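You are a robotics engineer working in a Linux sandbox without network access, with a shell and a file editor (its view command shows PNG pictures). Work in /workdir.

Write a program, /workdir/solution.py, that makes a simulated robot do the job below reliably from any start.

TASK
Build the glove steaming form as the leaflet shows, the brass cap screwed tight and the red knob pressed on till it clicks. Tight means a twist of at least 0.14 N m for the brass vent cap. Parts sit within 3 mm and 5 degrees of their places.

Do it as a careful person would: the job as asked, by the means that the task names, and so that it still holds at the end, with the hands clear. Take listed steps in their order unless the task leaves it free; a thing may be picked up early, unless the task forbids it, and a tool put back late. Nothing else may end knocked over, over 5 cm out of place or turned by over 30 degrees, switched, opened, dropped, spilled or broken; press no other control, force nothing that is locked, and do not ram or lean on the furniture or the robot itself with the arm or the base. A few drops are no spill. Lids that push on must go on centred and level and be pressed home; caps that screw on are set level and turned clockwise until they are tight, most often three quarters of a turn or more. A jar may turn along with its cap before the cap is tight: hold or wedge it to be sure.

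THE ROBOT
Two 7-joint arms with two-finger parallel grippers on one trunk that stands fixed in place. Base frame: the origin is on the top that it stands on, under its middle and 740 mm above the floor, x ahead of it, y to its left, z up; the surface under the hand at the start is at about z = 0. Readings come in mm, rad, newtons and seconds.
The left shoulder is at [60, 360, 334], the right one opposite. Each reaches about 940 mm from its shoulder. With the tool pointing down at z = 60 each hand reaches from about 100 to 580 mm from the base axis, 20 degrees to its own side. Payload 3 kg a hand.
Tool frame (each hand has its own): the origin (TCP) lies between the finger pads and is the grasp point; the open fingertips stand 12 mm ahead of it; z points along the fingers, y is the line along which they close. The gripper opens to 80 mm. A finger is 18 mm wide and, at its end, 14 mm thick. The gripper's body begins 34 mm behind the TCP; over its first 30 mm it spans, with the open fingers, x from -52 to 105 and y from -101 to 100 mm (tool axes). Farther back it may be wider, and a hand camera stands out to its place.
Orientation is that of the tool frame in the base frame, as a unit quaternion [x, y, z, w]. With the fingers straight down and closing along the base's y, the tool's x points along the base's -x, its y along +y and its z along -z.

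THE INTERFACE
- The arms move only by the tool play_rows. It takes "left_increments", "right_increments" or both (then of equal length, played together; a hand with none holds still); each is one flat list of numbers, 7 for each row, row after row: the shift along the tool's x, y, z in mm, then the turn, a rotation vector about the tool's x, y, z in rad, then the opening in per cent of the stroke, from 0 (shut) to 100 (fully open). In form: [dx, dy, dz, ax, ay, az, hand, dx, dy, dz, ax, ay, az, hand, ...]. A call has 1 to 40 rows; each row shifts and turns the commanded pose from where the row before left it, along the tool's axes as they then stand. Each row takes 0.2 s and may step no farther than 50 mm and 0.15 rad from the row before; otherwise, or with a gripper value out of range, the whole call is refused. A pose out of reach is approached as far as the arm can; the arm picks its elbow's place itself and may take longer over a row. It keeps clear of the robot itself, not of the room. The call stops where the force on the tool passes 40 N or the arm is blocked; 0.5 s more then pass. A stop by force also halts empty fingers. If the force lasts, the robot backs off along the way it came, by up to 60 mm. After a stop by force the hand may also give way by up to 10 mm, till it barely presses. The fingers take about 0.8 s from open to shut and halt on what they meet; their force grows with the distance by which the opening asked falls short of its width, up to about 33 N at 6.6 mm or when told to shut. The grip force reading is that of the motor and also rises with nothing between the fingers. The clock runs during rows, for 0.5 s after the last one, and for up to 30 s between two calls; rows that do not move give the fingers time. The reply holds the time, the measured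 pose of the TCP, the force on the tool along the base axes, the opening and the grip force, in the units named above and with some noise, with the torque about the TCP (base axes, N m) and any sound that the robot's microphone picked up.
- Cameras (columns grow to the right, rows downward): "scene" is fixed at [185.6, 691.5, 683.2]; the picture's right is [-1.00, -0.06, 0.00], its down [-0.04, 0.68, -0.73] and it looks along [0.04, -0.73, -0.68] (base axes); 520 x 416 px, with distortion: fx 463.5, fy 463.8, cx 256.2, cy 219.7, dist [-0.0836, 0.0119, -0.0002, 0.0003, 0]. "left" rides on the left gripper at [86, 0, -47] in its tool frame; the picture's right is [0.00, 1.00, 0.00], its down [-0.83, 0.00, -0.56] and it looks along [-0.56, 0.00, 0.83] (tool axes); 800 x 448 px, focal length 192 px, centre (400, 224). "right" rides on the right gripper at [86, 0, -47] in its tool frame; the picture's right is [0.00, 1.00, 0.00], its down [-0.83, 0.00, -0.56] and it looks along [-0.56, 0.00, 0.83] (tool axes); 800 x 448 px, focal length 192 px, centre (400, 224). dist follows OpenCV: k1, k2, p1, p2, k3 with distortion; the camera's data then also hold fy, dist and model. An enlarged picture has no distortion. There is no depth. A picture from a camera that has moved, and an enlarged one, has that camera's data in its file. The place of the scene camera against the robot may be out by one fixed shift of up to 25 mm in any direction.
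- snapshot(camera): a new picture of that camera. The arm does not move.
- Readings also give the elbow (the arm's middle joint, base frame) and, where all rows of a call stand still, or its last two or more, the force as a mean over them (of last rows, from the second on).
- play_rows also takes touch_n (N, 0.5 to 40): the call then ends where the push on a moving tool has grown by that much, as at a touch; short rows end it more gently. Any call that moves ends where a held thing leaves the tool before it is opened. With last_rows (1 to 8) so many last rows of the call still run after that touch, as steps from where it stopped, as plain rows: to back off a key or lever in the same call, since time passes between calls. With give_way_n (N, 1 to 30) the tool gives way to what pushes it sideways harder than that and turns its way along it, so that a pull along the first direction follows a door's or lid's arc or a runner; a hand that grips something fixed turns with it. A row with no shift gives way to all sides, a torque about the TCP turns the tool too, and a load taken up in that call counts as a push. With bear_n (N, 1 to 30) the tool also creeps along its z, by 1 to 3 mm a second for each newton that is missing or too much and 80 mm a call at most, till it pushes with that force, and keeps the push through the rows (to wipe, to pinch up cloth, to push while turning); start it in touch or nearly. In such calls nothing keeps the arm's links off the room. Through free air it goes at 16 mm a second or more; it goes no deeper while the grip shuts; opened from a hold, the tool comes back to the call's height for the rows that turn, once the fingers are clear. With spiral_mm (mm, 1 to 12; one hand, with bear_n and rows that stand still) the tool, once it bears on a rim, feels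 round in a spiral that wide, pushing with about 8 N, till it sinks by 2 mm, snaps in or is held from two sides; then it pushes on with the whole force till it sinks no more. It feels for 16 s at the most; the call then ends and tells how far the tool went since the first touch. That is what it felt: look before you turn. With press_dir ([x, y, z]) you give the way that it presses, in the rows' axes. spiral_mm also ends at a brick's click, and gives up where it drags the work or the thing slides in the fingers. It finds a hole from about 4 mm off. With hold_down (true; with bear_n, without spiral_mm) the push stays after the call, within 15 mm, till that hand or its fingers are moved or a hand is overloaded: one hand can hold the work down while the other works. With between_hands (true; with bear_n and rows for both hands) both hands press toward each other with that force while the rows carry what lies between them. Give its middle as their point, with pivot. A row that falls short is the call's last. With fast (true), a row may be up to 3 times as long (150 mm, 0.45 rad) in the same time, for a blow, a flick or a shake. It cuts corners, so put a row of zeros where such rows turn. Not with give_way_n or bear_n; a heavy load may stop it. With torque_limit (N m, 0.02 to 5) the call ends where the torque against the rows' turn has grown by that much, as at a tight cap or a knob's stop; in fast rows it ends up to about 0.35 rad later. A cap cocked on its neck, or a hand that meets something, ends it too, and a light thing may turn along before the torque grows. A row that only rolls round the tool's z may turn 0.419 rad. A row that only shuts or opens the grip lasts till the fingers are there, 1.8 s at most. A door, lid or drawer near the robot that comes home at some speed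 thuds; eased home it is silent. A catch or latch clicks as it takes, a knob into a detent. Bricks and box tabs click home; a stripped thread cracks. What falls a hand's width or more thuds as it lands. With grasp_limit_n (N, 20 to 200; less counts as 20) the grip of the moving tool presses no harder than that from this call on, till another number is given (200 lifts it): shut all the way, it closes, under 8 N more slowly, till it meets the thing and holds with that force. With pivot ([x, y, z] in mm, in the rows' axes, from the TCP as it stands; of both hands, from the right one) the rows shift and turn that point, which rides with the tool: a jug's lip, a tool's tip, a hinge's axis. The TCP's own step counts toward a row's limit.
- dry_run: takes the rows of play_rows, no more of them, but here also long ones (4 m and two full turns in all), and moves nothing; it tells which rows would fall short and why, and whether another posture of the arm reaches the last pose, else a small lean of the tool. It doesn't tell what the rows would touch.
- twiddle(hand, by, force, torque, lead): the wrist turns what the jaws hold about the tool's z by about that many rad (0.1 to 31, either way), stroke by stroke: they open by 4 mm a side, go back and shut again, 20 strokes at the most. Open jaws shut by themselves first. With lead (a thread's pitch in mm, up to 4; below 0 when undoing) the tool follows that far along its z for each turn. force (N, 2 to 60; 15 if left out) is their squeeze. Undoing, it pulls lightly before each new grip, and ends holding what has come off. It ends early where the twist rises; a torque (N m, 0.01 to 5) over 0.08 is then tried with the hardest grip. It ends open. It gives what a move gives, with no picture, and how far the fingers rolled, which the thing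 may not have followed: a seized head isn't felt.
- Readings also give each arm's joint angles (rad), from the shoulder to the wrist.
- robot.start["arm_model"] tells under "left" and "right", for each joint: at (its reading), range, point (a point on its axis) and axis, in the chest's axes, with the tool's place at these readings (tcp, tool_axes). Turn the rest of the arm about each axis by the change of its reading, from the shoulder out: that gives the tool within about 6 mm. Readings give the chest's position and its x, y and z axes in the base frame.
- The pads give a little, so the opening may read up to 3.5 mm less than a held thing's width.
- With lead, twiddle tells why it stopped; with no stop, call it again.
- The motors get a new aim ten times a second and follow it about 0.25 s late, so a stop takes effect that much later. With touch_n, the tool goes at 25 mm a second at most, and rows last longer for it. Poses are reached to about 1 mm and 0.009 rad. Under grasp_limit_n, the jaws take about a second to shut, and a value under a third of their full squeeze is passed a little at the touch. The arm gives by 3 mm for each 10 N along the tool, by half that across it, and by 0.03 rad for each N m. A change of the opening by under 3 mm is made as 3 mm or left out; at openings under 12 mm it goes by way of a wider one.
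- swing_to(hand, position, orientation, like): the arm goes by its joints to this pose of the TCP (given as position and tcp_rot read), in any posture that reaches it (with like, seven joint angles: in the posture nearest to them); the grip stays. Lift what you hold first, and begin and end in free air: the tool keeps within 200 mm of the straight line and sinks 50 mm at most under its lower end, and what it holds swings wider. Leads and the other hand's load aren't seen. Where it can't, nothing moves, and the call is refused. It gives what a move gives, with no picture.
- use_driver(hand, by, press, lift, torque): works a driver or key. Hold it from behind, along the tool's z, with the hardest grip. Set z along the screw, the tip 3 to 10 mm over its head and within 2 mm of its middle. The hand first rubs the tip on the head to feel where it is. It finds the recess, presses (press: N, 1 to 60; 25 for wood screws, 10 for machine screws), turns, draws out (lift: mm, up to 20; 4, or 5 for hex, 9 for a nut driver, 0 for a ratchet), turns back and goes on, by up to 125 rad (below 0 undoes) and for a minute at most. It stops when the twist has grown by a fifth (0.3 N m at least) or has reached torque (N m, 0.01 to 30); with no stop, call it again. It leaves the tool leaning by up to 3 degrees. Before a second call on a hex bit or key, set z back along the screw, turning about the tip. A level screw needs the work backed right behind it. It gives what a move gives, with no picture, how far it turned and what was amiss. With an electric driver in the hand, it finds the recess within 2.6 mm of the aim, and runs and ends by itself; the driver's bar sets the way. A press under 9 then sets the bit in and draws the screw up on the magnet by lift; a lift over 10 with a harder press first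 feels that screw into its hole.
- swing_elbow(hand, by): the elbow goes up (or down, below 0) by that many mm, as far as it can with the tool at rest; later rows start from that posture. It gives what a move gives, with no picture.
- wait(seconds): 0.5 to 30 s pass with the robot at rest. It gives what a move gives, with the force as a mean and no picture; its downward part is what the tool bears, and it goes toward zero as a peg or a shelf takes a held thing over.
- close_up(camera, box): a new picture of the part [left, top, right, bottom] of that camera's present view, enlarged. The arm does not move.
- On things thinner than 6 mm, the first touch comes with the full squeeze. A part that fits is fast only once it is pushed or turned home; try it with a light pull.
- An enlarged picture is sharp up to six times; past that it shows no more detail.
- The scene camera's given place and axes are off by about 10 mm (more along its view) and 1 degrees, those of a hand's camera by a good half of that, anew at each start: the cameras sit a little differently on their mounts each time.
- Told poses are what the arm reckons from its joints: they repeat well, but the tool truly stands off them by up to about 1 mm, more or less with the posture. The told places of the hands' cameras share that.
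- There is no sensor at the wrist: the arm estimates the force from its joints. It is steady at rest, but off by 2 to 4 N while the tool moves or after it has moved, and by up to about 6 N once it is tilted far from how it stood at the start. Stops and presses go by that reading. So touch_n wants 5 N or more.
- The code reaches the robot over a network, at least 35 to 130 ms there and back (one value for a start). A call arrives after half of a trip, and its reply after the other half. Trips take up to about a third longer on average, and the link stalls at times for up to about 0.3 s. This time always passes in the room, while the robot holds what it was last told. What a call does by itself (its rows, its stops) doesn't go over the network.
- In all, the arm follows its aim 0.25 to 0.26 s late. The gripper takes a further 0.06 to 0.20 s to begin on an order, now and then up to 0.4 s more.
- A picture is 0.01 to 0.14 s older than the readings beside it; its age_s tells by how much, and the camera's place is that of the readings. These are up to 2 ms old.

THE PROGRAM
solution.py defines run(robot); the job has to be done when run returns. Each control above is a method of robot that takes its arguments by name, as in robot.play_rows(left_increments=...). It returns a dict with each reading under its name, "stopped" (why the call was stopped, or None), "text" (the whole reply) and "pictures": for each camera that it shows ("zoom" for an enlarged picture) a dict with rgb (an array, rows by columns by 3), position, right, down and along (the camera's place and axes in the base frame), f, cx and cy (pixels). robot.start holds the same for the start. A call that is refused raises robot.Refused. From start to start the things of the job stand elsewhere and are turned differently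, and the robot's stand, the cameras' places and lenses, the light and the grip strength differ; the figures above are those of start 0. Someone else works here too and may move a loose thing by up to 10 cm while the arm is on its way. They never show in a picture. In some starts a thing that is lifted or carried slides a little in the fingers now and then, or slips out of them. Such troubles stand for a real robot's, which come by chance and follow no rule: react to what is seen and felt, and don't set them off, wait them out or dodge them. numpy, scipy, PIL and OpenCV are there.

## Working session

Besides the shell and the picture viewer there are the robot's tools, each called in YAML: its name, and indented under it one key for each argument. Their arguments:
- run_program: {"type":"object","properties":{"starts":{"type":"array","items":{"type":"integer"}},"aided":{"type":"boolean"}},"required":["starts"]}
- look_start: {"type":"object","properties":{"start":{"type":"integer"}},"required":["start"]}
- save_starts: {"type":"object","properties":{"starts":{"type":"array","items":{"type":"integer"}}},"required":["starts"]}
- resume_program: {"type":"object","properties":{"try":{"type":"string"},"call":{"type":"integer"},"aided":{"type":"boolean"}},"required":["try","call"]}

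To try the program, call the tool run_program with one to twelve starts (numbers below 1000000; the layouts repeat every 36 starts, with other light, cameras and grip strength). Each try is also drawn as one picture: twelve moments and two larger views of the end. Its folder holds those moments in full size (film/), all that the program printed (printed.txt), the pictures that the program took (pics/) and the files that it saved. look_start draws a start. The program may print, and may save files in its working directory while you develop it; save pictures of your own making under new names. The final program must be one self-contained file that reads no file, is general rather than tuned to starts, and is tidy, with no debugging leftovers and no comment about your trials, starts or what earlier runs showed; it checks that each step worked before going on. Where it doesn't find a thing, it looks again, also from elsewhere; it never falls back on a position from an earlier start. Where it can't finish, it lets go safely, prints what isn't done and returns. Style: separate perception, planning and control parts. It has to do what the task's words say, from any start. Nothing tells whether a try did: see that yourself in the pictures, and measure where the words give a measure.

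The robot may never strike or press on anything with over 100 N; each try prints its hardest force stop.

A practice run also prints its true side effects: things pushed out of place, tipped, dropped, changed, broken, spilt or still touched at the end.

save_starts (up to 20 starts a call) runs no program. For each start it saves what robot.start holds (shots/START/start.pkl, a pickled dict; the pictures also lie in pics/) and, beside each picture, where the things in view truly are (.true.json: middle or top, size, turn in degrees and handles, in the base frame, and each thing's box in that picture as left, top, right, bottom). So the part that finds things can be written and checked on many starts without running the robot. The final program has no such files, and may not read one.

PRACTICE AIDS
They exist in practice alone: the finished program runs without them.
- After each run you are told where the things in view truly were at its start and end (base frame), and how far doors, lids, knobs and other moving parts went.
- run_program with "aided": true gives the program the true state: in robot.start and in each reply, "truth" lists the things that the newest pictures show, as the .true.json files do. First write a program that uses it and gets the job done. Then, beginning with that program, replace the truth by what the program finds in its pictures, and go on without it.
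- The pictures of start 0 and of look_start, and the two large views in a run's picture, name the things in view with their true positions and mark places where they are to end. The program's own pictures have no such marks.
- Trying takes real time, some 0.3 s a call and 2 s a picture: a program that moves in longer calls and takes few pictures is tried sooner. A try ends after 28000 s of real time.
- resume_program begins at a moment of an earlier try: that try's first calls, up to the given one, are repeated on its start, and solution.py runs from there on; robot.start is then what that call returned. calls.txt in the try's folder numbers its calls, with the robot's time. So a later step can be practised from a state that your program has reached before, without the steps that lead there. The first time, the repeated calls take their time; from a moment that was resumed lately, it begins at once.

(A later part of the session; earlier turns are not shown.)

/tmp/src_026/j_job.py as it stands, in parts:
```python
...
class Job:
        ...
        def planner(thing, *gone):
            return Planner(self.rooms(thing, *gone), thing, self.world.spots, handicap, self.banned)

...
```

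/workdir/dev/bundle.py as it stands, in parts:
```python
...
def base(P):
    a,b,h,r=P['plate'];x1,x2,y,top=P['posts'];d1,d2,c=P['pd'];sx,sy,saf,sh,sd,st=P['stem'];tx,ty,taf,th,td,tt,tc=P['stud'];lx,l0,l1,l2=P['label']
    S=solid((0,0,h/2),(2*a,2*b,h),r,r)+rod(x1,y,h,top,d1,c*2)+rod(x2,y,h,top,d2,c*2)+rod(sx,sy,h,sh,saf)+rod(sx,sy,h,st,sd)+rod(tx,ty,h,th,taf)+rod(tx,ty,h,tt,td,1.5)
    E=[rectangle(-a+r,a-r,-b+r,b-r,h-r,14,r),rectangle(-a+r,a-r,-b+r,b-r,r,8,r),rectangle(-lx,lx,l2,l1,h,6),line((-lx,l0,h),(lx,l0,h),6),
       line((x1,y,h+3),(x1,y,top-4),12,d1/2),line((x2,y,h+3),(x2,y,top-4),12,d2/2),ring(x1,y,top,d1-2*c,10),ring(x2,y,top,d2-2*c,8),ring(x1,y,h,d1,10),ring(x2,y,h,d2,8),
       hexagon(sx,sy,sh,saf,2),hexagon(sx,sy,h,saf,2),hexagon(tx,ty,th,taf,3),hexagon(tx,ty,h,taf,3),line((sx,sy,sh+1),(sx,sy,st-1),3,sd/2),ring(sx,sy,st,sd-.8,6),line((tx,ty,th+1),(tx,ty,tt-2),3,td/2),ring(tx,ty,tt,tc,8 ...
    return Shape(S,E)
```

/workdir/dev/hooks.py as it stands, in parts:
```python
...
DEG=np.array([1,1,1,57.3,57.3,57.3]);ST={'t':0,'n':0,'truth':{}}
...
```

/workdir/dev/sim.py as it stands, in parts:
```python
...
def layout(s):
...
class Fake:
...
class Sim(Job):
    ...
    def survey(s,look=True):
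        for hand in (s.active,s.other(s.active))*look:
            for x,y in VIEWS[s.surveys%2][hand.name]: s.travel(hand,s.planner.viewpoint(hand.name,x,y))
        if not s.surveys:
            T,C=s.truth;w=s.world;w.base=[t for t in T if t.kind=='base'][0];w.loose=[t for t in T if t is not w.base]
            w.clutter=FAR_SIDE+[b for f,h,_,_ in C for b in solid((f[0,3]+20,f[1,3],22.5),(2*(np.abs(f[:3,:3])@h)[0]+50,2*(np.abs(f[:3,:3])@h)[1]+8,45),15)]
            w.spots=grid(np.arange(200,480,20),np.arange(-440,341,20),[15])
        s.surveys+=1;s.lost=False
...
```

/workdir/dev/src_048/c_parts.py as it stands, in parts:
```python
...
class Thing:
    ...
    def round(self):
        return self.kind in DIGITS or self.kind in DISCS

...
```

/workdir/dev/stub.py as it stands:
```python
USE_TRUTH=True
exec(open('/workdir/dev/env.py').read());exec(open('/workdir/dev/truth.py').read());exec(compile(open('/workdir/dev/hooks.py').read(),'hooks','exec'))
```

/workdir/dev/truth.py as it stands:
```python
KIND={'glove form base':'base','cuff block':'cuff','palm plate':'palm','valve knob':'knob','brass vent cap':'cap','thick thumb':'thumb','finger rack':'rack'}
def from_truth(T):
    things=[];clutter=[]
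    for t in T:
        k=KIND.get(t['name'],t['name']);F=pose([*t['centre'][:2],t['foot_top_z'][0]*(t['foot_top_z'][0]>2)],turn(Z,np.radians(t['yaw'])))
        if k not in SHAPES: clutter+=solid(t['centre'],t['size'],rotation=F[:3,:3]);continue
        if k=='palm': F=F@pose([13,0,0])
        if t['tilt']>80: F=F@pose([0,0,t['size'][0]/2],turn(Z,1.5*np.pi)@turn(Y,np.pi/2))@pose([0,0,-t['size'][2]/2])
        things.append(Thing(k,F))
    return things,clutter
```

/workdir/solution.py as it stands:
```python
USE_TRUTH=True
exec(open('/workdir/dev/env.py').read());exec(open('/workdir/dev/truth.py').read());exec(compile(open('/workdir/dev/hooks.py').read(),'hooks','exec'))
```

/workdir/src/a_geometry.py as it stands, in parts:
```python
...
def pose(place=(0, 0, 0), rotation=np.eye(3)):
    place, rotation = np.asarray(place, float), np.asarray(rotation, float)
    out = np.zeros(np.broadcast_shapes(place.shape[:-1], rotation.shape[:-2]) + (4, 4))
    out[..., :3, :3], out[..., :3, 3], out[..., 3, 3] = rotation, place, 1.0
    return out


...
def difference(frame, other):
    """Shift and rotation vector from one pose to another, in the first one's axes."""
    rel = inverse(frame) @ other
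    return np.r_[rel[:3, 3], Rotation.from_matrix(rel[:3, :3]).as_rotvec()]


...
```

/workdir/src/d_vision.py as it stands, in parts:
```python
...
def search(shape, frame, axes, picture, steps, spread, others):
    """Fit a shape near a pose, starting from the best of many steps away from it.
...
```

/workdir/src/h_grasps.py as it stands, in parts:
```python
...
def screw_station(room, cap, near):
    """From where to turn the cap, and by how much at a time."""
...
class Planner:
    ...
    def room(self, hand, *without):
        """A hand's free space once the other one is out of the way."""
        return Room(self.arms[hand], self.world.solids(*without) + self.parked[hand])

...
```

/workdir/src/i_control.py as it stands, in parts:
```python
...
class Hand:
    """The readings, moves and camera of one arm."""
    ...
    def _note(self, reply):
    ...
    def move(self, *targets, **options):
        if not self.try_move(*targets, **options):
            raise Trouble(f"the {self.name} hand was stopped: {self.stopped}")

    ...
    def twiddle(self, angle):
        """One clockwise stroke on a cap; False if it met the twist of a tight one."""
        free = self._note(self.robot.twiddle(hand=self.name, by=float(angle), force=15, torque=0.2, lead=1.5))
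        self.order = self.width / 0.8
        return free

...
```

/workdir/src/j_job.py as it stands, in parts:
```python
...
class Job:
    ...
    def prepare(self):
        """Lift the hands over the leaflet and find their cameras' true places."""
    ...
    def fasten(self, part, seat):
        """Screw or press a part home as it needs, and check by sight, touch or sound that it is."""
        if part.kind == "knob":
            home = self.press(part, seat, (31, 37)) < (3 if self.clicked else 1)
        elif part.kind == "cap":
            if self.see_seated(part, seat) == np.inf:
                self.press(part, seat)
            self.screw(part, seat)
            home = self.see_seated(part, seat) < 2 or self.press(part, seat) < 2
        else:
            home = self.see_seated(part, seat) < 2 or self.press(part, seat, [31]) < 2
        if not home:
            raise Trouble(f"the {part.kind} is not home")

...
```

```bash
cd /workdir; ls runs/049_start176 | head -20; sed -n 1,45p runs/049_start176/log.txt | cut -c1-200; grep -n twiddle runs/049_start176/calls.txt | head -30 | cut -c1-200
```

```text
calls.txt
film
film.png
log.txt
pics
printed.txt
s001.pkl
s002.pkl
s003.pkl
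s004.pkl
s005.pkl
s006.pkl
s007.pkl
s008.pkl
s009.pkl
s010.pkl
s011.pkl
s012.pkl
s013.pkl
s014.pkl
t=3..3 cpu 0.5 calibrate True [-0.7  -0.38  8.19  0.79 -0.14 -0.15]
t=3..3 cpu 0.6 calibrate True [-2.07  6.   -0.63  0.26  0.77 -0.04]
t=3..25 cpu 17.6 survey 
t=25..25 cpu 0.4 plan == cap  right tilt 0 cost 1.6 final True
    #1 loose 1.2 -0.1 0.1 -0.0 0.0 -0.0 s0.82 n41
t=25..59 cpu 0.3 grasp True w=27.0
    #2 held -0.1 0.1 0.2 0.0 0.2 0.0 s0.86 n25
    #3 held 0.1 0.0 0.0 -0.0 -0.2 0.0 s0.93 n27
    #4 form 0.8 0.1 0.0 -0.0 0.0 0.1 s0.96 n79
    #5 held 0.0 -0.0 0.0 -0.0 -0.1 -0.0 s0.90 n26
t=67..77 cpu 0.1 lower proud 4.8
tw0.00     #6 form 0.1 0.1 0.1 -0.0 0.0 0.1 s1.00 n40
    #7 seated -0.2 0.1 4.1 -0.1 -0.1 0.0 s0.70 n35
t=79..80 cpu 0.2 see_seated cap 4.1
    #8 form -0.7 -0.1 -0.2 0.0 -0.0 -0.1 s0.94 n49
tw0.00     t=156 r [298. 109.  47.] F=[0.8, 1.7, -0.2] w=42.4 heard=None the twist at the wrist rose to the torque asked for
tw0.01     t=228 r [298. 108.  46.] F=[2.8, 2.0, 2.5] w=43.5 heard=None the twist at the wrist rose to the torque asked for
tw0.03     t=308 r [298. 107.  46.] F=[2.0, 2.0, 1.1] w=64.5 heard=None the twist at the wrist rose to the torque asked for
tw-0.02     t=382 r [297. 107.  43.] F=[0.4, 1.2, -0.2] w=42.4 heard=None the twist at the wrist rose to the torque asked for
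tw0.01     t=412 r [297. 108.  45.] F=[2.9, 1.3, -0.3] w=42.7 heard=None the twist at the wrist rose to the torque asked for
tw0.21 t=80..421 cpu 1.1 screw 
    #9 form 0.3 -5.9 -0.0 0.0 0.0 -2.6 s0.96 n51
    #10 seated 0.0 0.0 -0.3 -0.0 0.2 0.0 s0.86 n43
t=421..422 cpu 0.2 see_seated cap -0.3
t=422..422 cpu 0.1 plan == knob  right tilt 0 cost 0.7 final True
    #11 loose 0.5 -0.3 -0.0 -0.0 -0.0 0.0 s0.74 n37
t=422..438 cpu 0.2 grasp True w=30.8
    #12 held -0.9 -0.1 0.3 -0.0 0.5 0.0 s0.83 n25
    #13 held -0.4 -0.0 0.3 -0.1 -0.6 0.0 s0.83 n25
    #14 form 0.4 0.3 0.1 -0.0 -0.0 -0.1 s0.97 n78
    #15 held -0.2 0.0 0.2 -0.1 -0.3 -0.0 s0.83 n25
t=443..455 cpu 0.5 lower proud 0.4
    #16 form -0.7 -0.2 0.0 -0.0 -0.0 0.1 s1.00 n39
    t=472 r [434.  96.  62.] F=[1.2, 2.9, 2.7] w=0.0 heard='snap' stopped in row 23 (right hand): the force on the tool changed by as much as was asked; the
t=457..473 cpu 0.3 press 0.2 True
t=473..473 cpu 0.6 plan == cuff  right tilt 0 cost 1.9 final True
    #17 loose 0.3 -0.0 -0.1 -0.0 -0.0 0.2 s0.88 n91
t=473..487 cpu 0.2 grasp True w=32.4
    #18 held 0.1 0.1 -0.4 -0.2 0.2 -0.0 s0.89 n93
    #19 held 0.0 0.0 -0.0 -0.1 -0.1 -0.0 s0.89 n93
    #20 form 1.0 -0.1 0.0 0.0 -0.0 0.1 s0.92 n83
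    #21 held -0.0 -0.0 0.0 -0.0 -0.1 0.1 s0.91 n95
t=492..508 cpu 0.2 lower proud 0.3
    #22 form -0.5 0.0 0.1 -0.0 -0.0 -0.2 s0.89 n82
    #23 seated 0.1 0.0 -0.2 -0.3 -0.2 0.1 s0.72 n44
70:70 98.8 s twiddle
72:72 115.8 s twiddle
74:74 123.5 s twiddle
76:76 132.6 s twiddle
78:78 155.8 s twiddle
85:85 170.4 s twiddle
87:87 187.8 s twiddle
89:89 195.5 s twiddle
91:91 204.6 s twiddle
93:93 227.8 s twiddle
100:100 242.8 s twiddle
102:102 260.4 s twiddle
104:104 268.3 s twiddle
106:106 277.5 s twiddle
108:108 308.0 s twiddle
115:115 323.1 s twiddle
117:117 340.9 s twiddle
119:119 349.0 s twiddle
121:121 358.2 s twiddle
123:123 382.0 s twiddle
130:130 397.0 s twiddle
132:132 412.4 s twiddle
```

```bash
cd /workdir; python - <<'E'
import glob,re
out=[]
for f in sorted(glob.glob('runs/0[34]*/log.txt')):
    L=open(f).read().split('\n')
    for i,l in enumerate(L):
        m=re.search(r't=(\d+)\.\.(\d+) cpu [\d.]+ screw',l)
        if m:
            n=re.search(r'form (.*) s',L[i+1]);v=[float(x) for x in n[1].split()] if n else [0]*6
            out.append((int(m[2])-int(m[1]),f.split('/')[1],int(f.split('/')[1].split('start')[1])%36,round((v[0]**2+v[1]**2)**.5,1),v[5],sum('twist at the wrist' in x for x in L[:i])))
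out.sort();print(len(out),[o[0] for o in out]);print(*[o for o in out if o[0]>190 or o[3]>2 or o[5]>2],sep='\n')
E
```

```text
51 [165, 165, 166, 166, 166, 168, 168, 169, 170, 172, 173, 174, 174, 175, 175, 179, 181, 189, 189, 191, 197, 199, 200, 200, 201, 201, 201, 203, 203, 203, 204, 204, 204, 205, 205, 205, 207, 209, 219, 229, 264, 266, 270, 271, 276, 276, 276, 279, 296, 341, 399]
(191, '049_start166', 22, 0.3, -0.0, 1)
(197, '049_start167', 23, 0.3, 0.0, 1)
(199, '033_start61', 25, 0.2, 0.1, 1)
(200, '041_start115', 7, 0.2, 0.1, 1)
(200, '047_start147', 3, 0.6, -0.0, 1)
(201, '041_start127', 19, 0.2, -0.1, 1)
(201, '047_start145', 1, 0.1, 0.1, 1)
(201, '049_start168', 24, 0.3, 0.1, 1)
(203, '041_start109', 1, 0.4, 0.1, 1)
(203, '048_start181', 1, 0.0, 0.1, 1)
(203, '049_start175', 31, 0.4, 0.1, 1)
(204, '033_start62', 26, 0.6, -0.1, 1)
(204, '047_start151', 7, 0.1, -0.2, 1)
(204, '049_start170', 26, 0.6, -0.1, 1)
(205, '041_start111', 3, 0.1, -0.0, 1)
(205, '042_start55', 19, 0.2, -0.0, 1)
(205, '048_start163', 19, 0.4, -0.3, 1)
(207, '047_start144', 0, 0.3, -0.1, 1)
(209, '048_start162', 18, 0.2, -0.1, 1)
(219, '033_start68', 32, 0.4, 0.1, 2)
(229, '033_start41', 5, 0.4, -0.1, 4)
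(264, '048_start197', 17, 0.2, -0.0, 1)
(266, '048_start233', 17, 0.2, 0.0, 1)
(270, '047_start161', 17, 0.2, -0.1, 1)
(271, '044_start89', 17, 0.1, -0.1, 1)
(276, '042_start53', 17, 0.3, -0.0, 1)
(276, '044_start53', 17, 0.3, -0.1, 1)
(276, '049_start165', 21, 0.3, -0.1, 1)
(279, '049_start169', 25, 0.2, 0.1, 5)
(296, '033_start69', 33, 0.1, 0.0, 5)
(341, '049_start176', 32, 5.9, -2.6, 5)
(399, '033_start59', 23, 0.3, 0.1, 11)
```

```bash
cd /workdir; sed -i 's/self.press(part, seat, (31, 37))/self.press(part, seat, (31, 35))/' src/j_job.py; cat dev/resume.py; sed -n 60,80p runs/049_start176/calls.txt; (nohup dev/simall.sh > /dev/null 2>&1 &)
```

```text
exec(open('/workdir/dev/stub.py').read())
def resumed(robot,base,done):
    job=Job(robot);w=job.world;job.done=done
    w.base=Thing('base',pose((*base[:2],0),turn(Z,np.radians(base[2]))))
    w.mounted=[Thing(k,w.base.frame@pose(s)) for k,s,_ in STEPS[:done]]
    for h in job.hands.values(): h.open_to(80)
    job.prepare();return job
def say(h,tag): print(f'[{tag}]',h.tool[:3,3],'F',ST['F'],'w',h.width,h.stopped or '')
def snap(h,name,pts,border=30):
    p=h.look(pts,border);cv2.imwrite(name+'.png',p.rgb[...,::-1]);return p
def truth_of(robot,name):
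    for cam in('scene','left','right'):
        for t in robot.snapshot(camera=cam)['truth']:
            if t['name']==name: return {k:t[k] for k in('centre','yaw','tilt')}
def load_world(job,path):
    o=pickle.load(open(path,'rb'));w=job.world
    w.loose=[Thing(k,f) for k,f in o['loose']];w.move(w.base,o['base']);w.clutter,w.spots=FAR_SIDE,o['spots'];job.lost=False
60 80.2 s close_up
61 80.5 s close_up
62 82.1 s play_rows
63 84.6 s swing_to
64 87.1 s swing_to
65 87.2 s close_up
66 87.5 s dry_run
67 88.7 s play_rows
68 91.2 s play_rows
69 92.0 s play_rows
70 98.8 s twiddle
71 101.2 s play_rows
72 115.8 s twiddle
73 116.8 s play_rows
74 123.5 s twiddle
75 125.8 s play_rows
76 132.6 s twiddle
77 135.0 s play_rows
78 155.8 s twiddle
79 157.2 s play_rows
80 158.5 s play_rows
```

```bash
cd /workdir; cat > dev/p_tw.py <<'E'
exec(open('/workdir/dev/resume.py').read())
def run(robot):
    h=Hand(robot,'right');start=h.tool
    def st(tag): print(f"{tag} t={ST['t']:.0f}",h.joints,(difference(start,h.tool)*DEG).round(0),h.stopped[:30])
    st('start')
    for i in range(6):
        h.move(start);st('back')
        r=robot.twiddle(hand='right',by=float(np.radians(80)),force=15,torque=0.2,lead=1.5);h._note(r);h.order=h.width/.8;st('tw  ');print('   ',r['text'].split('\n')[-1][:200] if i in(0,1,4) else '',r['text'][:200].replace('\n',' | ') if i in (1,4) else '')
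E
cp dev/p_tw.py solution.py
```

```text
(no output)
```

resume_program:
  try: "049_start176"
  call: 69
  aided: true

```text
start 176: the program ran to its end; ended at 190 s after 12 calls; force stops 0; side effects: none; picture: runs/050_start176/film.png
truly, at the start (base frame, mm): glove form base middle [364.0, 68.0, 49.0], turned 178.0 degrees; cuff block middle [299.0, 223.0, 23.0], turned 105.0 degrees; palm plate middle [192.0, 118.0, 41.0], turned 9.0 degrees; medium finger middle [347.0, -312.0, 46.0], turned -84.0 degrees; long finger middle [327.0, -133.0, 53.0], turned -84.0 degrees; medium finger middle [337.0, -222.0, 46.0], turned -84.0 degrees; short finger middle [311.0, -44.0, 31.0], turned 49.0 degrees; thick thumb middle [58.0, -107.0, 11.0], turned 71.0 degrees; valve knob middle [210.0, 39.0, 9.0], turned 107.0 degrees; brass vent cap middle [424.0, -227.0, 8.0], turned 133.0 degrees; leaflet middle [564.0, 439.0, 133.0], turned -84.0 degrees; banded glove pair middle [590.0, -229.0, 30.0], turned -86.0 degrees; banded glove pair middle [591.0, -231.0, 10.0], turned -84.0 degrees; banded glove pair middle [582.0, -386.0, 30.0], turned -91.0 degrees; finger rack middle [337.0, -222.0, 11.0], turned -84.0 degrees; banded glove pair middle [577.0, -379.0, 10.0], turned -97.0 degrees
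truly, at the end (base frame, mm): glove form base middle [364.0, 68.0, 49.0], turned 178.0 degrees; cuff block middle [299.0, 223.0, 23.0], turned 105.0 degrees; palm plate middle [192.0, 118.0, 41.0], turned 9.0 degrees; medium finger middle [347.0, -312.0, 46.0], turned -84.0 degrees; long finger middle [327.0, -133.0, 53.0], turned -84.0 degrees; medium finger middle [337.0, -222.0, 46.0], turned -84.0 degrees; short finger middle [311.0, -44.0, 31.0], turned 49.0 degrees; brass vent cap middle [297.0, 110.0, 41.0], turned -5.0 degrees; finger rack middle [337.0, -222.0, 11.0], turned -84.0 degrees; leaflet middle [564.0, 439.0, 133.0], turned -84.0 degrees; banded glove pair middle [590.0, -229.0, 30.0], turned -86.0 degrees
start t=92 [-1.25 -0.64  2.42  2.22  0.82  0.57  0.58] [0. 0. 0. 0. 0. 0.] 
back t=93 [-1.25 -0.64  2.42  2.22  0.82  0.57  0.58] [ 0.  0. -0.  0.  0.  0.] 
tw   t=107 [-1.11 -0.73  2.29  2.2   0.98  0.66  0.83] [-1.  0.  0. -0.  0. 20.] 
    strokes: 2 
back t=108 [-1.15 -0.7   2.32  2.21  0.94  0.63  0.5 ] [ 0. -0. -0. -0.  0. -0.] 
tw   t=125 [-1.35 -0.59  2.52  2.24  0.7   0.52  1.01] [-1.  0. -0.  0. -0. 20.] 
    strokes: 2 time: 125.3 | left_position: [200.1, 699.2, 419.6] | left_tcp_rot: [-0.523, 0.853, 0.001, 0.001] | left_force: [1.6, 0.1, 0.6] | left_mean force: [1.6, 0.13, 0.61] | left_torque: [0.1, 0.24, 0.11] | left_grip_wid
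back t=127 [-1.37 -0.58  2.54  2.24  0.7   0.51  0.65] [ 0.  0.  0. -0.  0. -0.] 
tw   t=141 [-1.2  -0.67  2.37  2.21  0.88  0.61  0.89] [-1.  0.  0. -0.  0. 20.] 
     
back t=142 [-1.24 -0.65  2.41  2.22  0.83  0.58  0.57] [ 0. -0.  0.  0.  0. -0.] 
tw   t=156 [-1.11 -0.74  2.28  2.2   0.99  0.67  0.82] [-1.  0.  1. -0.  0. 20.] 
     
back t=158 [-1.14 -0.71  2.31  2.21  0.94  0.64  0.51] [-0.  0. -0.  0. -0. -0.] 
tw   t=175 [-1.35 -0.59  2.52  2.23  0.7   0.53  1.  ] [-1.  0.  0.  0. -0. 20.] 
    strokes: 2 time: 174.8 | left_position: [200.1, 699.2, 419.6] | left_tcp_rot: [-0.523, 0.853, 0.001, 0.001] | left_force: [1.7, 0.3, 0.5] | left_mean force: [1.72, 0.26, 0.52] | left_torque: [0.07, 0.24, 0.13] | left_grip_w
back t=176 [-1.37 -0.58  2.54  2.24  0.69  0.51  0.66] [-0. -0. -0. -0.  0.  0.] 
tw   t=190 [-1.2  -0.67  2.37  2.21  0.88  0.61  0.9 ] [-0.  0. -0. -0.  0. 20.]
```

```bash
cd /workdir; export OMP_NUM_THREADS=1 OPENBLAS_NUM_THREADS=1; cat src/*.py > solution.py; cat > /tmp/t.py <<'E'
import sys;__name__='x'
exec(open('/workdir/dev/sim.py').read())
for n in (5,25,33,32,23,1,19,21):
    job=Sim(Fake(n));job.truth=layout(n);job.prepare();job.survey(False);w=job.world
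    t=[t for t in w.loose if t.kind=='cap'][0];w.loose.remove(t);t.frame=w.base.frame@pose(STEPS[0][1]);w.mounted.append(t)
    for name,h in job.hands.items():
        s=screw_station(job.planner.room(name,t),t,h.joints)
        if s.cost<99: print(n,name,f'{s.cost:.1f}',np.degrees(s.stroke).round(),s.joints)
E
python /tmp/t.py; cat /tmp/sim.txt
```

```text
5 left 3.4 55.0 [-0.96  0.86  1.4   2.68 -1.34  0.87 -2.38]
5 right 1.7 80.0 [ 0.7   0.46  0.31  2.16 -0.26  0.55 -0.34]
25 left 2.7 80.0 [-0.85  0.8   1.39  2.69 -1.31  0.82  0.93]
25 right 2.4 55.0 [ 0.83  0.36  0.2   2.31 -0.16  0.48 -0.72]
33 left 6.1 55.0 [ 0.29  0.26  1.02  2.69  2.52 -0.38  0.8 ]
33 right 2.6 55.0 [ 0.62  0.42  0.68  2.35 -0.54  0.52 -0.34]
32 left 4.9 55.0 [-0.75  0.11  1.45  2.88 -0.41  0.27  1.06]
32 right 3.1 55.0 [ 1.72  0.44 -0.58  2.28  0.48  0.53  0.8 ]
23 left 1.6 80.0 [ 0.93  0.23 -0.01  2.53  0.01  0.38  0.42]
23 right 2.4 55.0 [ 0.61  0.22  0.27  2.55 -0.16  0.38 -0.85]
1 left 6.9 55.0 [ 2.27  0.25 -1.25  2.78 -2.42 -0.37 -0.98]
1 right 2.5 80.0 [ 0.13  1.01  1.27  2.26 -1.27  1.01 -3.27]
19 left 3.2 55.0 [ 0.7   0.17  0.2   2.63 -0.1   0.34 -0.34]
19 right 3.5 35.0 [ 0.78  0.24  0.17  2.52 -0.1   0.39  1.06]
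21 left 4.1 55.0 [-0.66  0.95  1.39  2.61 -1.37  0.96  0.55]
21 right 3.5 35.0 [ 0.81  0.25  0.21  2.51 -0.13  0.39 -0.47]
1 ok 23s cuf>l60:6 
2 ok 11s  
0 ok 50s cap>r55*:11 knor15:8 
3 ok 22s thur-90:9 
4 ok 10s  
6 ok 11s  
5 ok 23s thu>l60*:9 
7 ok 27s thu>l-110:7 
8 ok 22s cufr0:6 thul-60*:7 
10 ok 21s thu>l125:7 
9 ok 37s cuf>l15:5 thu>l125*:9 
11 ok 18s thu>l60*:8 
12 ok 14s  
13 ok 48s thu>l-110:6 capl53:7 
```

```bash
cd /workdir; while pgrep -f "dev/sim.py" >/dev/null; do sleep 5; done; cat /tmp/sim.txt
```

```text
0 ok 50s cap>r55*:11 knor15:8 
1 ok 23s cuf>l60:6 
2 ok 11s  
3 ok 22s thur-90:9 
4 ok 10s  
5 ok 23s thu>l60*:9 
6 ok 11s  
7 ok 27s thu>l-110:7 
8 ok 22s cufr0:6 thul-60*:7 
9 ok 37s cuf>l15:5 thu>l125*:9 
10 ok 21s thu>l125:7 
11 ok 18s thu>l60*:8 
12 ok 14s  
13 ok 48s thu>l-110:6 capl53:7 
14 ok 203s thu>r-110*:17 
15 ok 321s lon>r75:5 rac>r45:13 capl50*:9 knor53:7 thu>l75:4 
16 ok 17s kno>r-15:9 cufr45:7 thul-60*:6 
17 ok 52s cuf>l45:3 bas>l0:7 
18 ok 23s thu>l-60:7 
19 ok 24s thu>l60:3 
20 ok 20s cuf>r-15:5 thur75:6 
21 ok 56s pal>r0:1 cufr-45:8 
22 ok 21s cuf>l60:9 
23 ok 21s thu>r90:5 
24 ok 18s thur75*:9 
25 ok 20s thu>l75*:7 
26 ok 42s thu>l90:13 
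27 ok 14s cufr15:7 
28 ok 28s thu>l110*:8 thu>r60:3 
29 ok 8s  
30 ok 18s thu>l60*:8 
31 ok 20s thu>l60*:10 
32 ok 5s  
33 ok 14s capl-30*:7 thur60*:6 
34 ok 30s thu>l75:5 
35 ok 41s med>r-52:5 thu>r-75*:7 
```

```bash
cd /workdir; cat src/*.py > solution.py; rm -rf dev/src_051; cp -r src dev/src_051; python -m pyflakes solution.py 2>&1 | head; wc solution.py; grep -c "open(" solution.py
```

```text
python3.13: No module named pyflakes
  2567  16643 134046 solution.py
0
```

run_program:
  starts: [177,178,179,188,189,190,191,192,193,194,195,196]

```text
start 177: the program ran to its end; ended at 732 s after 489 calls; force stops 0; side effects: none; picture: runs/051_start177/film.png
truly, at the start (base frame, mm): glove form base middle [244.0, 110.0, 49.0], turned -166.0 degrees; cuff block middle [182.0, 274.0, 23.0], turned -172.0 degrees; palm plate middle [306.0, 377.0, 41.0], turned -23.0 degrees; medium finger middle [324.0, -275.0, 46.0], turned -94.0 degrees; long finger middle [336.0, -95.0, 53.0], turned -94.0 degrees; medium finger middle [330.0, -185.0, 46.0], turned -94.0 degrees; short finger middle [515.0, 21.0, 31.0], turned -141.0 degrees; thick thumb middle [431.0, 5.0, 11.0], turned 26.0 degrees; valve knob middle [171.0, -166.0, 9.0], turned 6.0 degrees; brass vent cap middle [140.0, -265.0, 8.0], turned 39.0 degrees; leaflet middle [534.0, 354.0, 133.0], turned -71.0 degrees; banded glove pair middle [590.0, -229.0, 30.0], turned -86.0 degrees; banded glove pair middle [591.0, -231.0, 10.0], turned -84.0 degrees; banded glove pair middle [582.0, -386.0, 30.0], turned -91.0 degrees; banded glove pair middle [577.0, -379.0, 10.0], turned -97.0 degrees; finger rack middle [330.0, -185.0, 11.0], turned -94.0 degrees
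truly, at the end (base frame, mm): glove form base middle [244.0, 110.0, 49.0], turned -166.0 degrees; cuff block middle [255.0, 61.0, 47.0], turned -166.0 degrees; palm plate middle [268.0, 64.0, 110.0], turned -166.0 degrees; medium finger middle [246.0, 58.0, 175.0], turned -67.0 degrees; long finger middle [265.0, 63.0, 182.0], turned -31.0 degrees; medium finger middle [285.0, 69.0, 175.0], turned -2.0 degrees; short finger middle [226.0, 54.0, 166.0], turned -114.0 degrees; thick thumb middle [308.0, 74.0, 128.0], turned -66.0 degrees; valve knob middle [300.0, 165.0, 41.0], turned 173.0 degrees; brass vent cap middle [168.0, 132.0, 38.0], turned -83.0 degrees
Trying again: the knob is not where it was.
Trying again: the right hand was stopped: stopped in row 5 (right hand): the held thing left the tool; the commanded pose is now the measured one.
The form is built.

start 178: the program ran to its end; ended at 799 s after 517 calls; force stops 0; side effects: none; picture: runs/051_start178/film.png
truly, at the start (base frame, mm): glove form base middle [294.0, 33.0, 49.0], turned -45.0 degrees; cuff block middle [125.0, 85.0, 23.0], turned -110.0 degrees; palm plate middle [289.0, 347.0, 41.0], turned -54.0 degrees; medium finger middle [373.0, -349.0, 46.0], turned -108.0 degrees; long finger middle [430.0, -178.0, 53.0], turned -108.0 degrees; medium finger middle [401.0, -263.0, 46.0], turned -108.0 degrees; short finger middle [184.0, -253.0, 31.0], turned -156.0 degrees; thick thumb middle [271.0, -167.0, 11.0], turned -82.0 degrees; valve knob middle [100.0, -24.0, 9.0], turned -131.0 degrees; brass vent cap middle [256.0, -406.0, 8.0], turned 92.0 degrees; banded glove pair middle [590.0, -329.0, 30.0], turned -86.0 degrees; banded glove pair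 middle [591.0, -330.0, 10.0], turned -84.0 degrees; leaflet middle [586.0, 213.0, 133.0], turned -93.0 degrees; banded glove pair middle [582.0, -485.0, 30.0], turned -91.0 degrees; banded glove pair middle [577.0, -478.0, 10.0], turned -97.0 degrees; finger rack middle [401.0, -263.0, 11.0], turned -108.0 degrees
truly, at the end (base frame, mm): glove form base middle [293.0, 33.0, 49.0], turned -45.0 degrees; cuff block middle [329.0, 68.0, 47.0], turned -45.0 degrees; palm plate middle [320.0, 78.0, 110.0], turned -45.0 degrees; medium finger middle [336.0, 61.0, 175.0], turned 13.0 degrees; long finger middle [322.0, 76.0, 182.0], turned -150.0 degrees; medium finger middle [307.0, 90.0, 175.0], turned -119.0 degrees; short finger middle [349.0, 47.0, 166.0], turned 158.0 degrees; thick thumb middle [290.0, 107.0, 128.0], turned -77.0 degrees; valve knob middle [217.0, 53.0, 41.0], turned -162.0 degrees; brass vent cap middle [313.0, -43.0, 38.0], turned 106.0 degrees
Trying again: the cap did not come between the fingers.
Trying again: the cap does not sit in the fingers as it did.
Trying again: the palm is not where it was.
The form is built.

start 179: the program ran to its end; ended at 849 s after 529 calls; force stops 3, the hardest at 52 N; side effects: none; picture: runs/051_start179/film.png
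truly, at the start (base frame, mm): glove form base middle [318.0, 49.0, 49.0], turned -4.0 degrees; cuff block middle [222.0, 240.0, 23.0], turned -146.0 degrees; palm plate middle [402.0, 228.0, 41.0], turned -50.0 degrees; medium finger middle [357.0, -262.0, 46.0], turned -69.0 degrees; long finger middle [292.0, -93.0, 53.0], turned -69.0 degrees; medium finger middle [324.0, -178.0, 46.0], turned -69.0 degrees; short finger middle [106.0, 103.0, 31.0], turned -177.0 degrees; thick thumb middle [393.0, -219.0, 11.0], turned 41.0 degrees; brass vent cap middle [208.0, -259.0, 8.0], turned -121.0 degrees; leaflet middle [590.0, 396.0, 133.0], turned -92.0 degrees; banded glove pair middle [590.0, -279.0, 30.0], turned -86.0 degrees; banded glove pair middle [591.0, -281.0, 10.0], turned -84.0 degrees; banded glove pair middle [582.0, -436.0, 30.0], turned -91.0 degrees; banded glove pair middle [577.0, -429.0, 10.0], turned -97.0 degrees; finger rack middle [324.0, -178.0, 11.0], turned -69.0 degrees
truly, at the end (base frame, mm): glove form base middle [318.0, 49.0, 49.0], turned -4.0 degrees; cuff block middle [322.0, 99.0, 47.0], turned -4.0 degrees; palm plate middle [310.0, 100.0, 110.0], turned -5.0 degrees; medium finger middle [332.0, 98.0, 175.0], turned -79.0 degrees; long finger middle [312.0, 100.0, 182.0], turned -19.0 degrees; medium finger middle [293.0, 102.0, 175.0], turned -65.0 degrees; short finger middle [352.0, 96.0, 166.0], turned 105.0 degrees; thick thumb middle [269.0, 104.0, 128.0], turned -32.0 degrees; valve knob middle [248.0, 14.0, 41.0], turned 25.0 degrees; brass vent cap middle [383.0, 4.0, 38.0], turned 145.0 degrees
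Trying again: the right arm was stopped: stopped (right hand): the force on the tool passed its limit at 44 N (the readings are from after the stop); the commanded pose is now the measured one.
Trying again: the right arm was stopped: stopped (right hand): the force on the tool passed its limit at 52 N (the readings are from after the stop); the commanded pose is now the measured one.
Trying again: the right arm was stopped: stopped (right hand): the force on the tool passed its limit at 47 N (the readings are from after the stop); the commanded pose is now the measured one.
Trying again: no short finger was found.
The form is built.

start 188: the program ran to its end; ended at 682 s after 447 calls; force stops 0; side effects: none; picture: runs/051_start188/film.png
truly, at the start (base frame, mm): glove form base middle [164.0, 114.0, 49.0], turned 85.0 degrees; cuff block middle [251.0, -150.0, 23.0], turned 86.0 degrees; palm plate middle [385.0, 69.0, 41.0], turned -138.0 degrees; medium finger middle [267.0, -412.0, 46.0], turned -96.0 degrees; long finger middle [284.0, -233.0, 53.0], turned -96.0 degrees; medium finger middle [276.0, -323.0, 46.0], turned -96.0 degrees; short finger middle [361.0, -98.0, 31.0], turned 31.0 degrees; thick thumb middle [498.0, -198.0, 11.0], turned -73.0 degrees; valve knob middle [94.0, -234.0, 9.0], turned -77.0 degrees; brass vent cap middle [123.0, -61.0, 8.0], turned -176.0 degrees; leaflet middle [555.0, 227.0, 133.0], turned -87.0 degrees; banded glove pair middle [590.0, -329.0, 30.0], turned -86.0 degrees; banded glove pair middle [591.0, -331.0, 10.0], turned -84.0 degrees; banded glove pair middle [582.0, -486.0, 30.0], turned -91.0 degrees; finger rack middle [276.0, -323.0, 11.0], turned -96.0 degrees; banded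 glove pair middle [577.0, -479.0, 10.0], turned -97.0 degrees
truly, at the end (base frame, mm): glove form base middle [164.0, 114.0, 49.0], turned 85.0 degrees; cuff block middle [114.0, 118.0, 47.0], turned 85.0 degrees; palm plate middle [113.0, 106.0, 110.0], turned 85.0 degrees; medium finger middle [111.0, 89.0, 175.0], turned 165.0 degrees; long finger middle [113.0, 109.0, 182.0], turned -140.0 degrees; medium finger middle [115.0, 129.0, 175.0], turned 87.0 degrees; short finger middle [116.0, 149.0, 166.0], turned 11.0 degrees; thick thumb middle [109.0, 65.0, 128.0], turned -169.0 degrees; valve knob middle [198.0, 43.0, 41.0], turned 160.0 degrees; brass vent cap middle [209.0, 178.0, 38.0], turned 149.0 degrees
Trying again: the right hand was stopped: stopped in row 5 (right hand): the held thing left the tool; the commanded pose is now the measured one.
The form is built.

start 189: the program ran to its end; ended at 724 s after 477 calls; force stops 0; side effects: none; picture: runs/051_start189/film.png
truly, at the start (base frame, mm): glove form base middle [272.0, 113.0, 49.0], turned 65.0 degrees; cuff block middle [58.0, -164.0, 23.0], turned -36.0 degrees; palm plate middle [331.0, -105.0, 41.0], turned 113.0 degrees; medium finger middle [374.0, -566.0, 46.0], turned -87.0 degrees; long finger middle [365.0, -386.0, 53.0], turned -87.0 degrees; medium finger middle [369.0, -476.0, 46.0], turned -87.0 degrees; short finger middle [269.0, -401.0, 31.0], turned -162.0 degrees; thick thumb middle [276.0, -342.0, 11.0], turned 53.0 degrees; valve knob middle [232.0, -620.0, 9.0], turned -143.0 degrees; brass vent cap middle [303.0, -256.0, 8.0], turned -21.0 degrees; finger rack middle [369.0, -476.0, 11.0], turned -87.0 degrees; leaflet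 middle [591.0, -2.0, 133.0], turned -92.0 degrees; banded glove pair middle [590.0, -529.0, 30.0], turned -86.0 degrees; banded glove pair middle [591.0, -530.0, 10.0], turned -84.0 degrees; banded glove pair middle [582.0, -685.0, 30.0], turned -91.0 degrees; banded glove pair middle [577.0, -678.0, 10.0], turned -97.0 degrees
truly, at the end (base frame, mm): glove form base middle [272.0, 113.0, 49.0], turned 65.0 degrees; cuff block middle [226.0, 134.0, 47.0], turned 65.0 degrees; palm plate middle [221.0, 123.0, 110.0], turned 65.0 degrees; medium finger middle [214.0, 107.0, 175.0], turned 21.0 degrees; long finger middle [223.0, 125.0, 182.0], turned -10.0 degrees; medium finger middle [231.0, 144.0, 175.0], turned 21.0 degrees; short finger middle [240.0, 162.0, 166.0], turned 127.0 degrees; thick thumb middle [203.0, 86.0, 128.0], turned -170.0 degrees; valve knob middle [280.0, 34.0, 41.0], turned 14.0 degrees; brass vent cap middle [337.0, 158.0, 38.0], turned -30.0 degrees
The form is built.

start 190: the program ran to its end; ended at 638 s after 439 calls; force stops 0; side effects: none; picture: runs/051_start190/film.png
truly, at the start (base frame, mm): glove form base middle [260.0, 0.0, 49.0], turned 160.0 degrees; cuff block middle [215.0, 175.0, 23.0], turned 76.0 degrees; medium finger middle [315.0, -362.0, 46.0], turned -86.0 degrees; long finger middle [302.0, -182.0, 53.0], turned -86.0 degrees; medium finger middle [308.0, -272.0, 46.0], turned -86.0 degrees; short finger middle [454.0, -239.0, 31.0], turned -44.0 degrees; valve knob middle [215.0, -195.0, 9.0], turned 53.0 degrees; brass vent cap middle [459.0, -24.0, 8.0], turned -27.0 degrees; banded glove pair middle [590.0, -329.0, 30.0], turned -86.0 degrees; banded glove pair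 middle [591.0, -331.0, 10.0], turned -84.0 degrees; banded glove pair middle [582.0, -486.0, 30.0], turned -91.0 degrees; banded glove pair middle [577.0, -479.0, 10.0], turned -97.0 degrees; finger rack middle [308.0, -272.0, 11.0], turned -86.0 degrees; leaflet middle [460.0, 366.0, 133.0], turned -93.0 degrees
truly, at the end (base frame, mm): glove form base middle [260.0, 0.0, 49.0], turned 160.0 degrees; cuff block middle [243.0, -47.0, 47.0], turned 160.0 degrees; palm plate middle [255.0, -52.0, 110.0], turned 160.0 degrees; medium finger middle [271.0, -57.0, 175.0], turned -158.0 degrees; long finger middle [252.0, -50.0, 182.0], turned -35.0 degrees; medium finger middle [233.0, -44.0, 175.0], turned 150.0 degrees; short finger middle [214.0, -37.0, 166.0], turned -167.0 degrees; thick thumb middle [294.0, -65.0, 128.0], turned -67.0 degrees; valve knob middle [338.0, 14.0, 41.0], turned 62.0 degrees; brass vent cap middle [210.0, 61.0, 38.0], turned -4.0 degrees
The form is built.

start 191: the program ran to its end; ended at 816 s after 526 calls; force stops 0; side effects: none; picture: runs/051_start191/film.png
truly, at the start (base frame, mm): glove form base middle [275.0, -23.0, 49.0], turned 0.0 degrees; cuff block middle [254.0, 225.0, 23.0], turned -176.0 degrees; palm plate middle [370.0, 256.0, 41.0], turned 96.0 degrees; medium finger middle [392.0, -321.0, 46.0], turned -82.0 degrees; long finger middle [368.0, -143.0, 53.0], turned -82.0 degrees; medium finger middle [380.0, -232.0, 46.0], turned -82.0 degrees; short finger middle [151.0, -163.0, 31.0], turned 156.0 degrees; thick thumb middle [441.0, -181.0, 11.0], turned 18.0 degrees; valve knob middle [191.0, -271.0, 9.0], turned 30.0 degrees; brass vent cap middle [223.0, -188.0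, 8.0], turned 36.0 degrees; finger rack middle [380.0, -232.0, 11.0], turned -82.0 degrees; banded glove pair middle [590.0, -329.0, 30.0], turned -86.0 degrees; banded glove pair middle [591.0, -331.0, 10.0], turned -84.0 degrees; banded glove pair middle [582.0, -486.0, 30.0], turned -91.0 degrees; banded glove pair middle [577.0, -479.0, 10.0], turned -97.0 degrees; leaflet middle [571.0, 297.0, 133.0], turned -86.0 degrees
truly, at the end (base frame, mm): glove form base middle [275.0, -23.0, 49.0], turned -1.0 degrees; cuff block middle [275.0, 27.0, 47.0], turned 0.0 degrees; palm plate middle [264.0, 27.0, 110.0], turned -1.0 degrees; medium finger middle [246.0, 27.0, 175.0], turned -46.0 degrees; long finger middle [266.0, 27.0, 182.0], turned -16.0 degrees; medium finger middle [286.0, 27.0, 175.0], turned 70.0 degrees; short finger middle [306.0, 26.0, 166.0], turned -55.0 degrees; thick thumb middle [222.0, 28.0, 128.0], turned -20.0 degrees; valve knob middle [207.0, -62.0, 41.0], turned -76.0 degrees; brass vent cap middle [343.0, -63.0, 38.0], turned 66.0 degrees
Trying again: the right hand was stopped: stopped in row 5 (right hand): the held thing left the tool; the commanded pose is now the measured one.
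Trying again: the right arm was stopped: stopped (right hand): the held thing left the tool; the commanded pose is now the measured one.
Trying again: the left hand was stopped: stopped in row 5 (left hand): the held thing left the tool; the commanded pose is now the measured one.
The form is built.

start 192: the program ran to its end; ended at 899 s after 603 calls; force stops 1, the hardest at 49 N; side effects: none; picture: runs/051_start192/film.png
truly, at the start (base frame, mm): glove form base middle [218.0, 88.0, 49.0], turned 128.0 degrees; cuff block middle [420.0, -44.0, 23.0], turned -160.0 degrees; palm plate middle [417.0, 274.0, 41.0], turned 112.0 degrees; medium finger middle [417.0, -322.0, 46.0], turned -97.0 degrees; long finger middle [439.0, -144.0, 53.0], turned -97.0 degrees; medium finger middle [428.0, -233.0, 46.0], turned -97.0 degrees; thick thumb middle [405.0, -422.0, 11.0], turned 135.0 degrees; valve knob middle [339.0, -343.0, 9.0], turned -95.0 degrees; brass vent cap middle [270.0, -210.0, 8.0], turned 28.0 degrees; leaflet middle [579.0, 358.0, 133.0], turned -96.0 degrees; banded glove pair middle [590.0, -329.0, 30.0], turned -86.0 degrees; banded glove pair middle [591.0, -331.0, 10.0], turned -84.0 degrees; finger rack middle [428.0, -233.0, 11.0], turned -97.0 degrees; banded glove pair middle [582.0, -486.0, 30.0], turned -91.0 degrees; banded glove pair middle [577.0, -479.0, 10.0], turned -97.0 degrees
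truly, at the end (base frame, mm): glove form base middle [218.0, 88.0, 49.0], turned 128.0 degrees; cuff block middle [179.0, 57.0, 47.0], turned 128.0 degrees; palm plate middle [186.0, 48.0, 110.0], turned 128.0 degrees; medium finger middle [197.0, 34.0, 175.0], turned 157.0 degrees; long finger middle [184.0, 50.0, 182.0], turned -100.0 degrees; medium finger middle [172.0, 65.0, 175.0], turned 96.0 degrees; short finger middle [160.0, 81.0, 166.0], turned -33.0 degrees; thick thumb middle [211.0, 15.0, 128.0], turned -131.0 degrees; valve knob middle [291.0, 59.0, 41.0], turned -117.0 degrees; brass vent cap middle [208.0, 166.0, 38.0], turned -63.0 degrees
Trying again: the right hand was stopped: stopped in row 5 (right hand): the held thing left the tool; the commanded pose is now the measured one.
Trying again: the cap is not on the form.
Trying again: the thumb is not where it was.
Trying again: something is in the way to the thumb.
The form is built.

start 193: the program ran to its end; ended at 918 s after 578 calls; force stops 0; side effects: none; picture: runs/051_start193/film.png
truly, at the start (base frame, mm): glove form base middle [353.0, -10.0, 49.0], turned 97.0 degrees; cuff block middle [217.0, 95.0, 23.0], turned 180.0 degrees; palm plate middle [314.0, 224.0, 41.0], turned 127.0 degrees; medium finger middle [291.0, -392.0, 46.0], turned -83.0 degrees; long finger middle [270.0, -214.0, 53.0], turned -83.0 degrees; medium finger middle [280.0, -303.0, 46.0], turned -83.0 degrees; short finger middle [191.0, -64.0, 31.0], turned -126.0 degrees; thick thumb middle [155.0, -215.0, 11.0], turned -62.0 degrees; valve knob middle [357.0, -247.0, 9.0], turned 122.0 degrees; brass vent cap middle [152.0, -277.0, 8.0], turned -175.0 degrees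; banded glove pair middle [590.0, -329.0, 30.0], turned -86.0 degrees; leaflet middle [600.0, 307.0, 133.0], turned -89.0 degrees; banded glove pair middle [582.0, -485.0, 30.0], turned -91.0 degrees; banded glove pair middle [591.0, -330.0, 10.0], turned -84.0 degrees; banded glove pair middle [577.0, -478.0, 10.0], turned -97.0 degrees; finger rack middle [280.0, -303.0, 11.0], turned -83.0 degrees
truly, at the end (base frame, mm): glove form base middle [353.0, -10.0, 49.0], turned 97.0 degrees; cuff block middle [303.0, -17.0, 47.0], turned 97.0 degrees; palm plate middle [305.0, -29.0, 110.0], turned 97.0 degrees; medium finger middle [302.0, -7.0, 175.0], turned 155.0 degrees; long finger middle [305.0, -27.0, 182.0], turned 175.0 degrees; medium finger middle [307.0, -46.0, 175.0], turned -158.0 degrees; short finger middle [300.0, 13.0, 166.0], turned -31.0 degrees; thick thumb middle [310.0, -70.0, 128.0], turned -176.0 degrees; valve knob middle [401.0, -73.0, 41.0], turned 174.0 degrees; brass vent cap middle [384.0, 62.0, 38.0], turned -137.0 degrees
Trying again: the left arm does not get to where it is wanted.
Trying again: the left arm does not get to where it is wanted.
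The form is built.

start 194: the program ran to its end; ended at 985 s after 560 calls; force stops 0; side effects: none; picture: runs/051_start194/film.png
truly, at the start (base frame, mm): glove form base middle [348.0, -56.0, 49.0], turned -170.0 degrees; cuff block middle [201.0, 211.0, 23.0], turned 59.0 degrees; palm plate middle [361.0, 264.0, 41.0], turned 84.0 degrees; medium finger middle [316.0, -406.0, 46.0], turned -93.0 degrees; long finger middle [325.0, -227.0, 53.0], turned -93.0 degrees; medium finger middle [321.0, -316.0, 46.0], turned -93.0 degrees; short finger middle [535.0, -200.0, 31.0], turned 50.0 degrees; thick thumb middle [207.0, -383.0, 11.0], turned -30.0 degrees; valve knob middle [418.0, -367.0, 9.0], turned 152.0 degrees; leaflet middle [563.0, 275.0, 133.0], turned -81.0 degrees; banded glove pair middle [582.0, -535.0, 30.0], turned -91.0 degrees; banded glove pair middle [590.0, -379.0, 30.0], turned -86.0 degrees; banded glove pair middle [577.0, -528.0, 10.0], turned -97.0 degrees; banded glove pair middle [591.0, -380.0, 10.0], turned -84.0 degrees; finger rack middle [321.0, -316.0, 11.0], turned -93.0 degrees
truly, at the end (base frame, mm): glove form base middle [348.0, -55.0, 49.0], turned -170.0 degrees; cuff block middle [357.0, -105.0, 47.0], turned -170.0 degrees; palm plate middle [369.0, -103.0, 110.0], turned -170.0 degrees; medium finger middle [387.0, -100.0, 175.0], turned 131.0 degrees; long finger middle [367.0, -103.0, 182.0], turned -65.0 degrees; medium finger middle [347.0, -107.0, 175.0], turned -110.0 degrees; short finger middle [328.0, -110.0, 166.0], turned 74.0 degrees; thick thumb middle [410.0, -95.0, 128.0], turned -53.0 degrees; valve knob middle [408.0, -4.0, 41.0], turned -63.0 degrees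; brass vent cap middle [274.0, -28.0, 38.0], turned 123.0 degrees
Trying again: the cap does not get tight.
The form is built.

start 195: the program ran to its end; ended at 1040 s after 612 calls; force stops 1, the hardest at 45 N; side effects: none; picture: runs/051_start195/film.png
truly, at the start (base frame, mm): glove form base middle [261.0, -157.0, 49.0], turned 16.0 degrees; cuff block middle [161.0, 10.0, 23.0], turned -89.0 degrees; palm plate middle [346.0, 110.0, 41.0], turned -99.0 degrees; medium finger middle [338.0, -476.0, 46.0], turned -62.0 degrees; long finger middle [254.0, -317.0, 53.0], turned -62.0 degrees; medium finger middle [296.0, -396.0, 46.0], turned -62.0 degrees; short finger middle [248.0, -615.0, 31.0], turned -39.0 degrees; thick thumb middle [453.0, -262.0, 11.0], turned -87.0 degrees; valve knob middle [152.0, -582.0, 9.0], turned 28.0 degrees; brass vent cap middle [176.0, -365.0, 8.0], turned 137.0 degrees; leaflet middle [577.0, 158.0, 133.0], turned -91.0 degrees
truly, at the end (base frame, mm): glove form base middle [261.0, -157.0, 49.0], turned 16.0 degrees; cuff block middle [248.0, -109.0, 47.0], turned 16.0 degrees; palm plate middle [235.0, -112.0, 110.0], turned 16.0 degrees; medium finger middle [257.0, -106.0, 175.0], turned -57.0 degrees; long finger middle [238.0, -112.0, 182.0], turned -91.0 degrees; medium finger middle [218.0, -117.0, 175.0], turned -47.0 degrees; short finger middle [276.0, -100.0, 166.0], turned 67.0 degrees; thick thumb middle [195.0, -124.0, 128.0], turned 16.0 degrees; valve knob middle [207.0, -214.0, 41.0], turned 119.0 degrees; brass vent cap middle [337.0, -177.0, 38.0], turned 34.0 degrees
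Trying again: the left arm does not get to where it is wanted.
Trying again: the right arm does not get to where it is wanted.
Trying again: the medium finger is not where it was.
The form is built.

start 196: the program ran to its end; ended at 741 s after 487 calls; force stops 0; side effects: none; picture: runs/051_start196/film.png
truly, at the start (base frame, mm): glove form base middle [306.0, 33.0, 49.0], turned 87.0 degrees; cuff block middle [103.0, 223.0, 23.0], turned -159.0 degrees; palm plate middle [278.0, 214.0, 41.0], turned 41.0 degrees; medium finger middle [318.0, -368.0, 46.0], turned -93.0 degrees; long finger middle [326.0, -188.0, 53.0], turned -93.0 degrees; medium finger middle [322.0, -278.0, 46.0], turned -93.0 degrees; short finger middle [78.0, -239.0, 31.0], turned 79.0 degrees; thick thumb middle [510.0, -43.0, 11.0], turned 24.0 degrees; valve knob middle [220.0, -359.0, 9.0], turned -104.0 degrees; brass vent cap middle [159.0, -65.0, 8.0], turned -37.0 degrees; finger rack middle [322.0, -278.0, 11.0], turned -93.0 degrees; banded glove pair middle [590.0, -329.0, 30.0], turned -86.0 degrees; banded glove pair middle [591.0, -331.0, 10.0], turned -84.0 degrees; banded glove pair middle [582.0, -486.0, 30.0], turned -91.0 degrees; leaflet middle [589.0, 340.0, 133.0], turned -84.0 degrees; banded glove pair middle [577.0, -479.0, 10.0], turned -97.0 degrees
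truly, at the end (base frame, mm): glove form base middle [306.0, 33.0, 49.0], turned 87.0 degrees; cuff block middle [255.0, 35.0, 47.0], turned 87.0 degrees; palm plate middle [255.0, 23.0, 110.0], turned 87.0 degrees; medium finger middle [254.0, 5.0, 175.0], turned 116.0 degrees; long finger middle [255.0, 26.0, 182.0], turned -64.0 degrees; medium finger middle [256.0, 45.0, 175.0], turned 11.0 degrees; short finger middle [257.0, 65.0, 166.0], turned 62.0 degrees; thick thumb middle [252.0, -18.0, 128.0], turned -68.0 degrees; valve knob middle [343.0, -37.0, 41.0], turned -136.0 degrees; brass vent cap middle [349.0, 99.0, 38.0], turned -8.0 degrees
Trying again: the left arm does not get to where it is wanted.
Trying again: the left arm does not get to where it is wanted.
The form is built.
```

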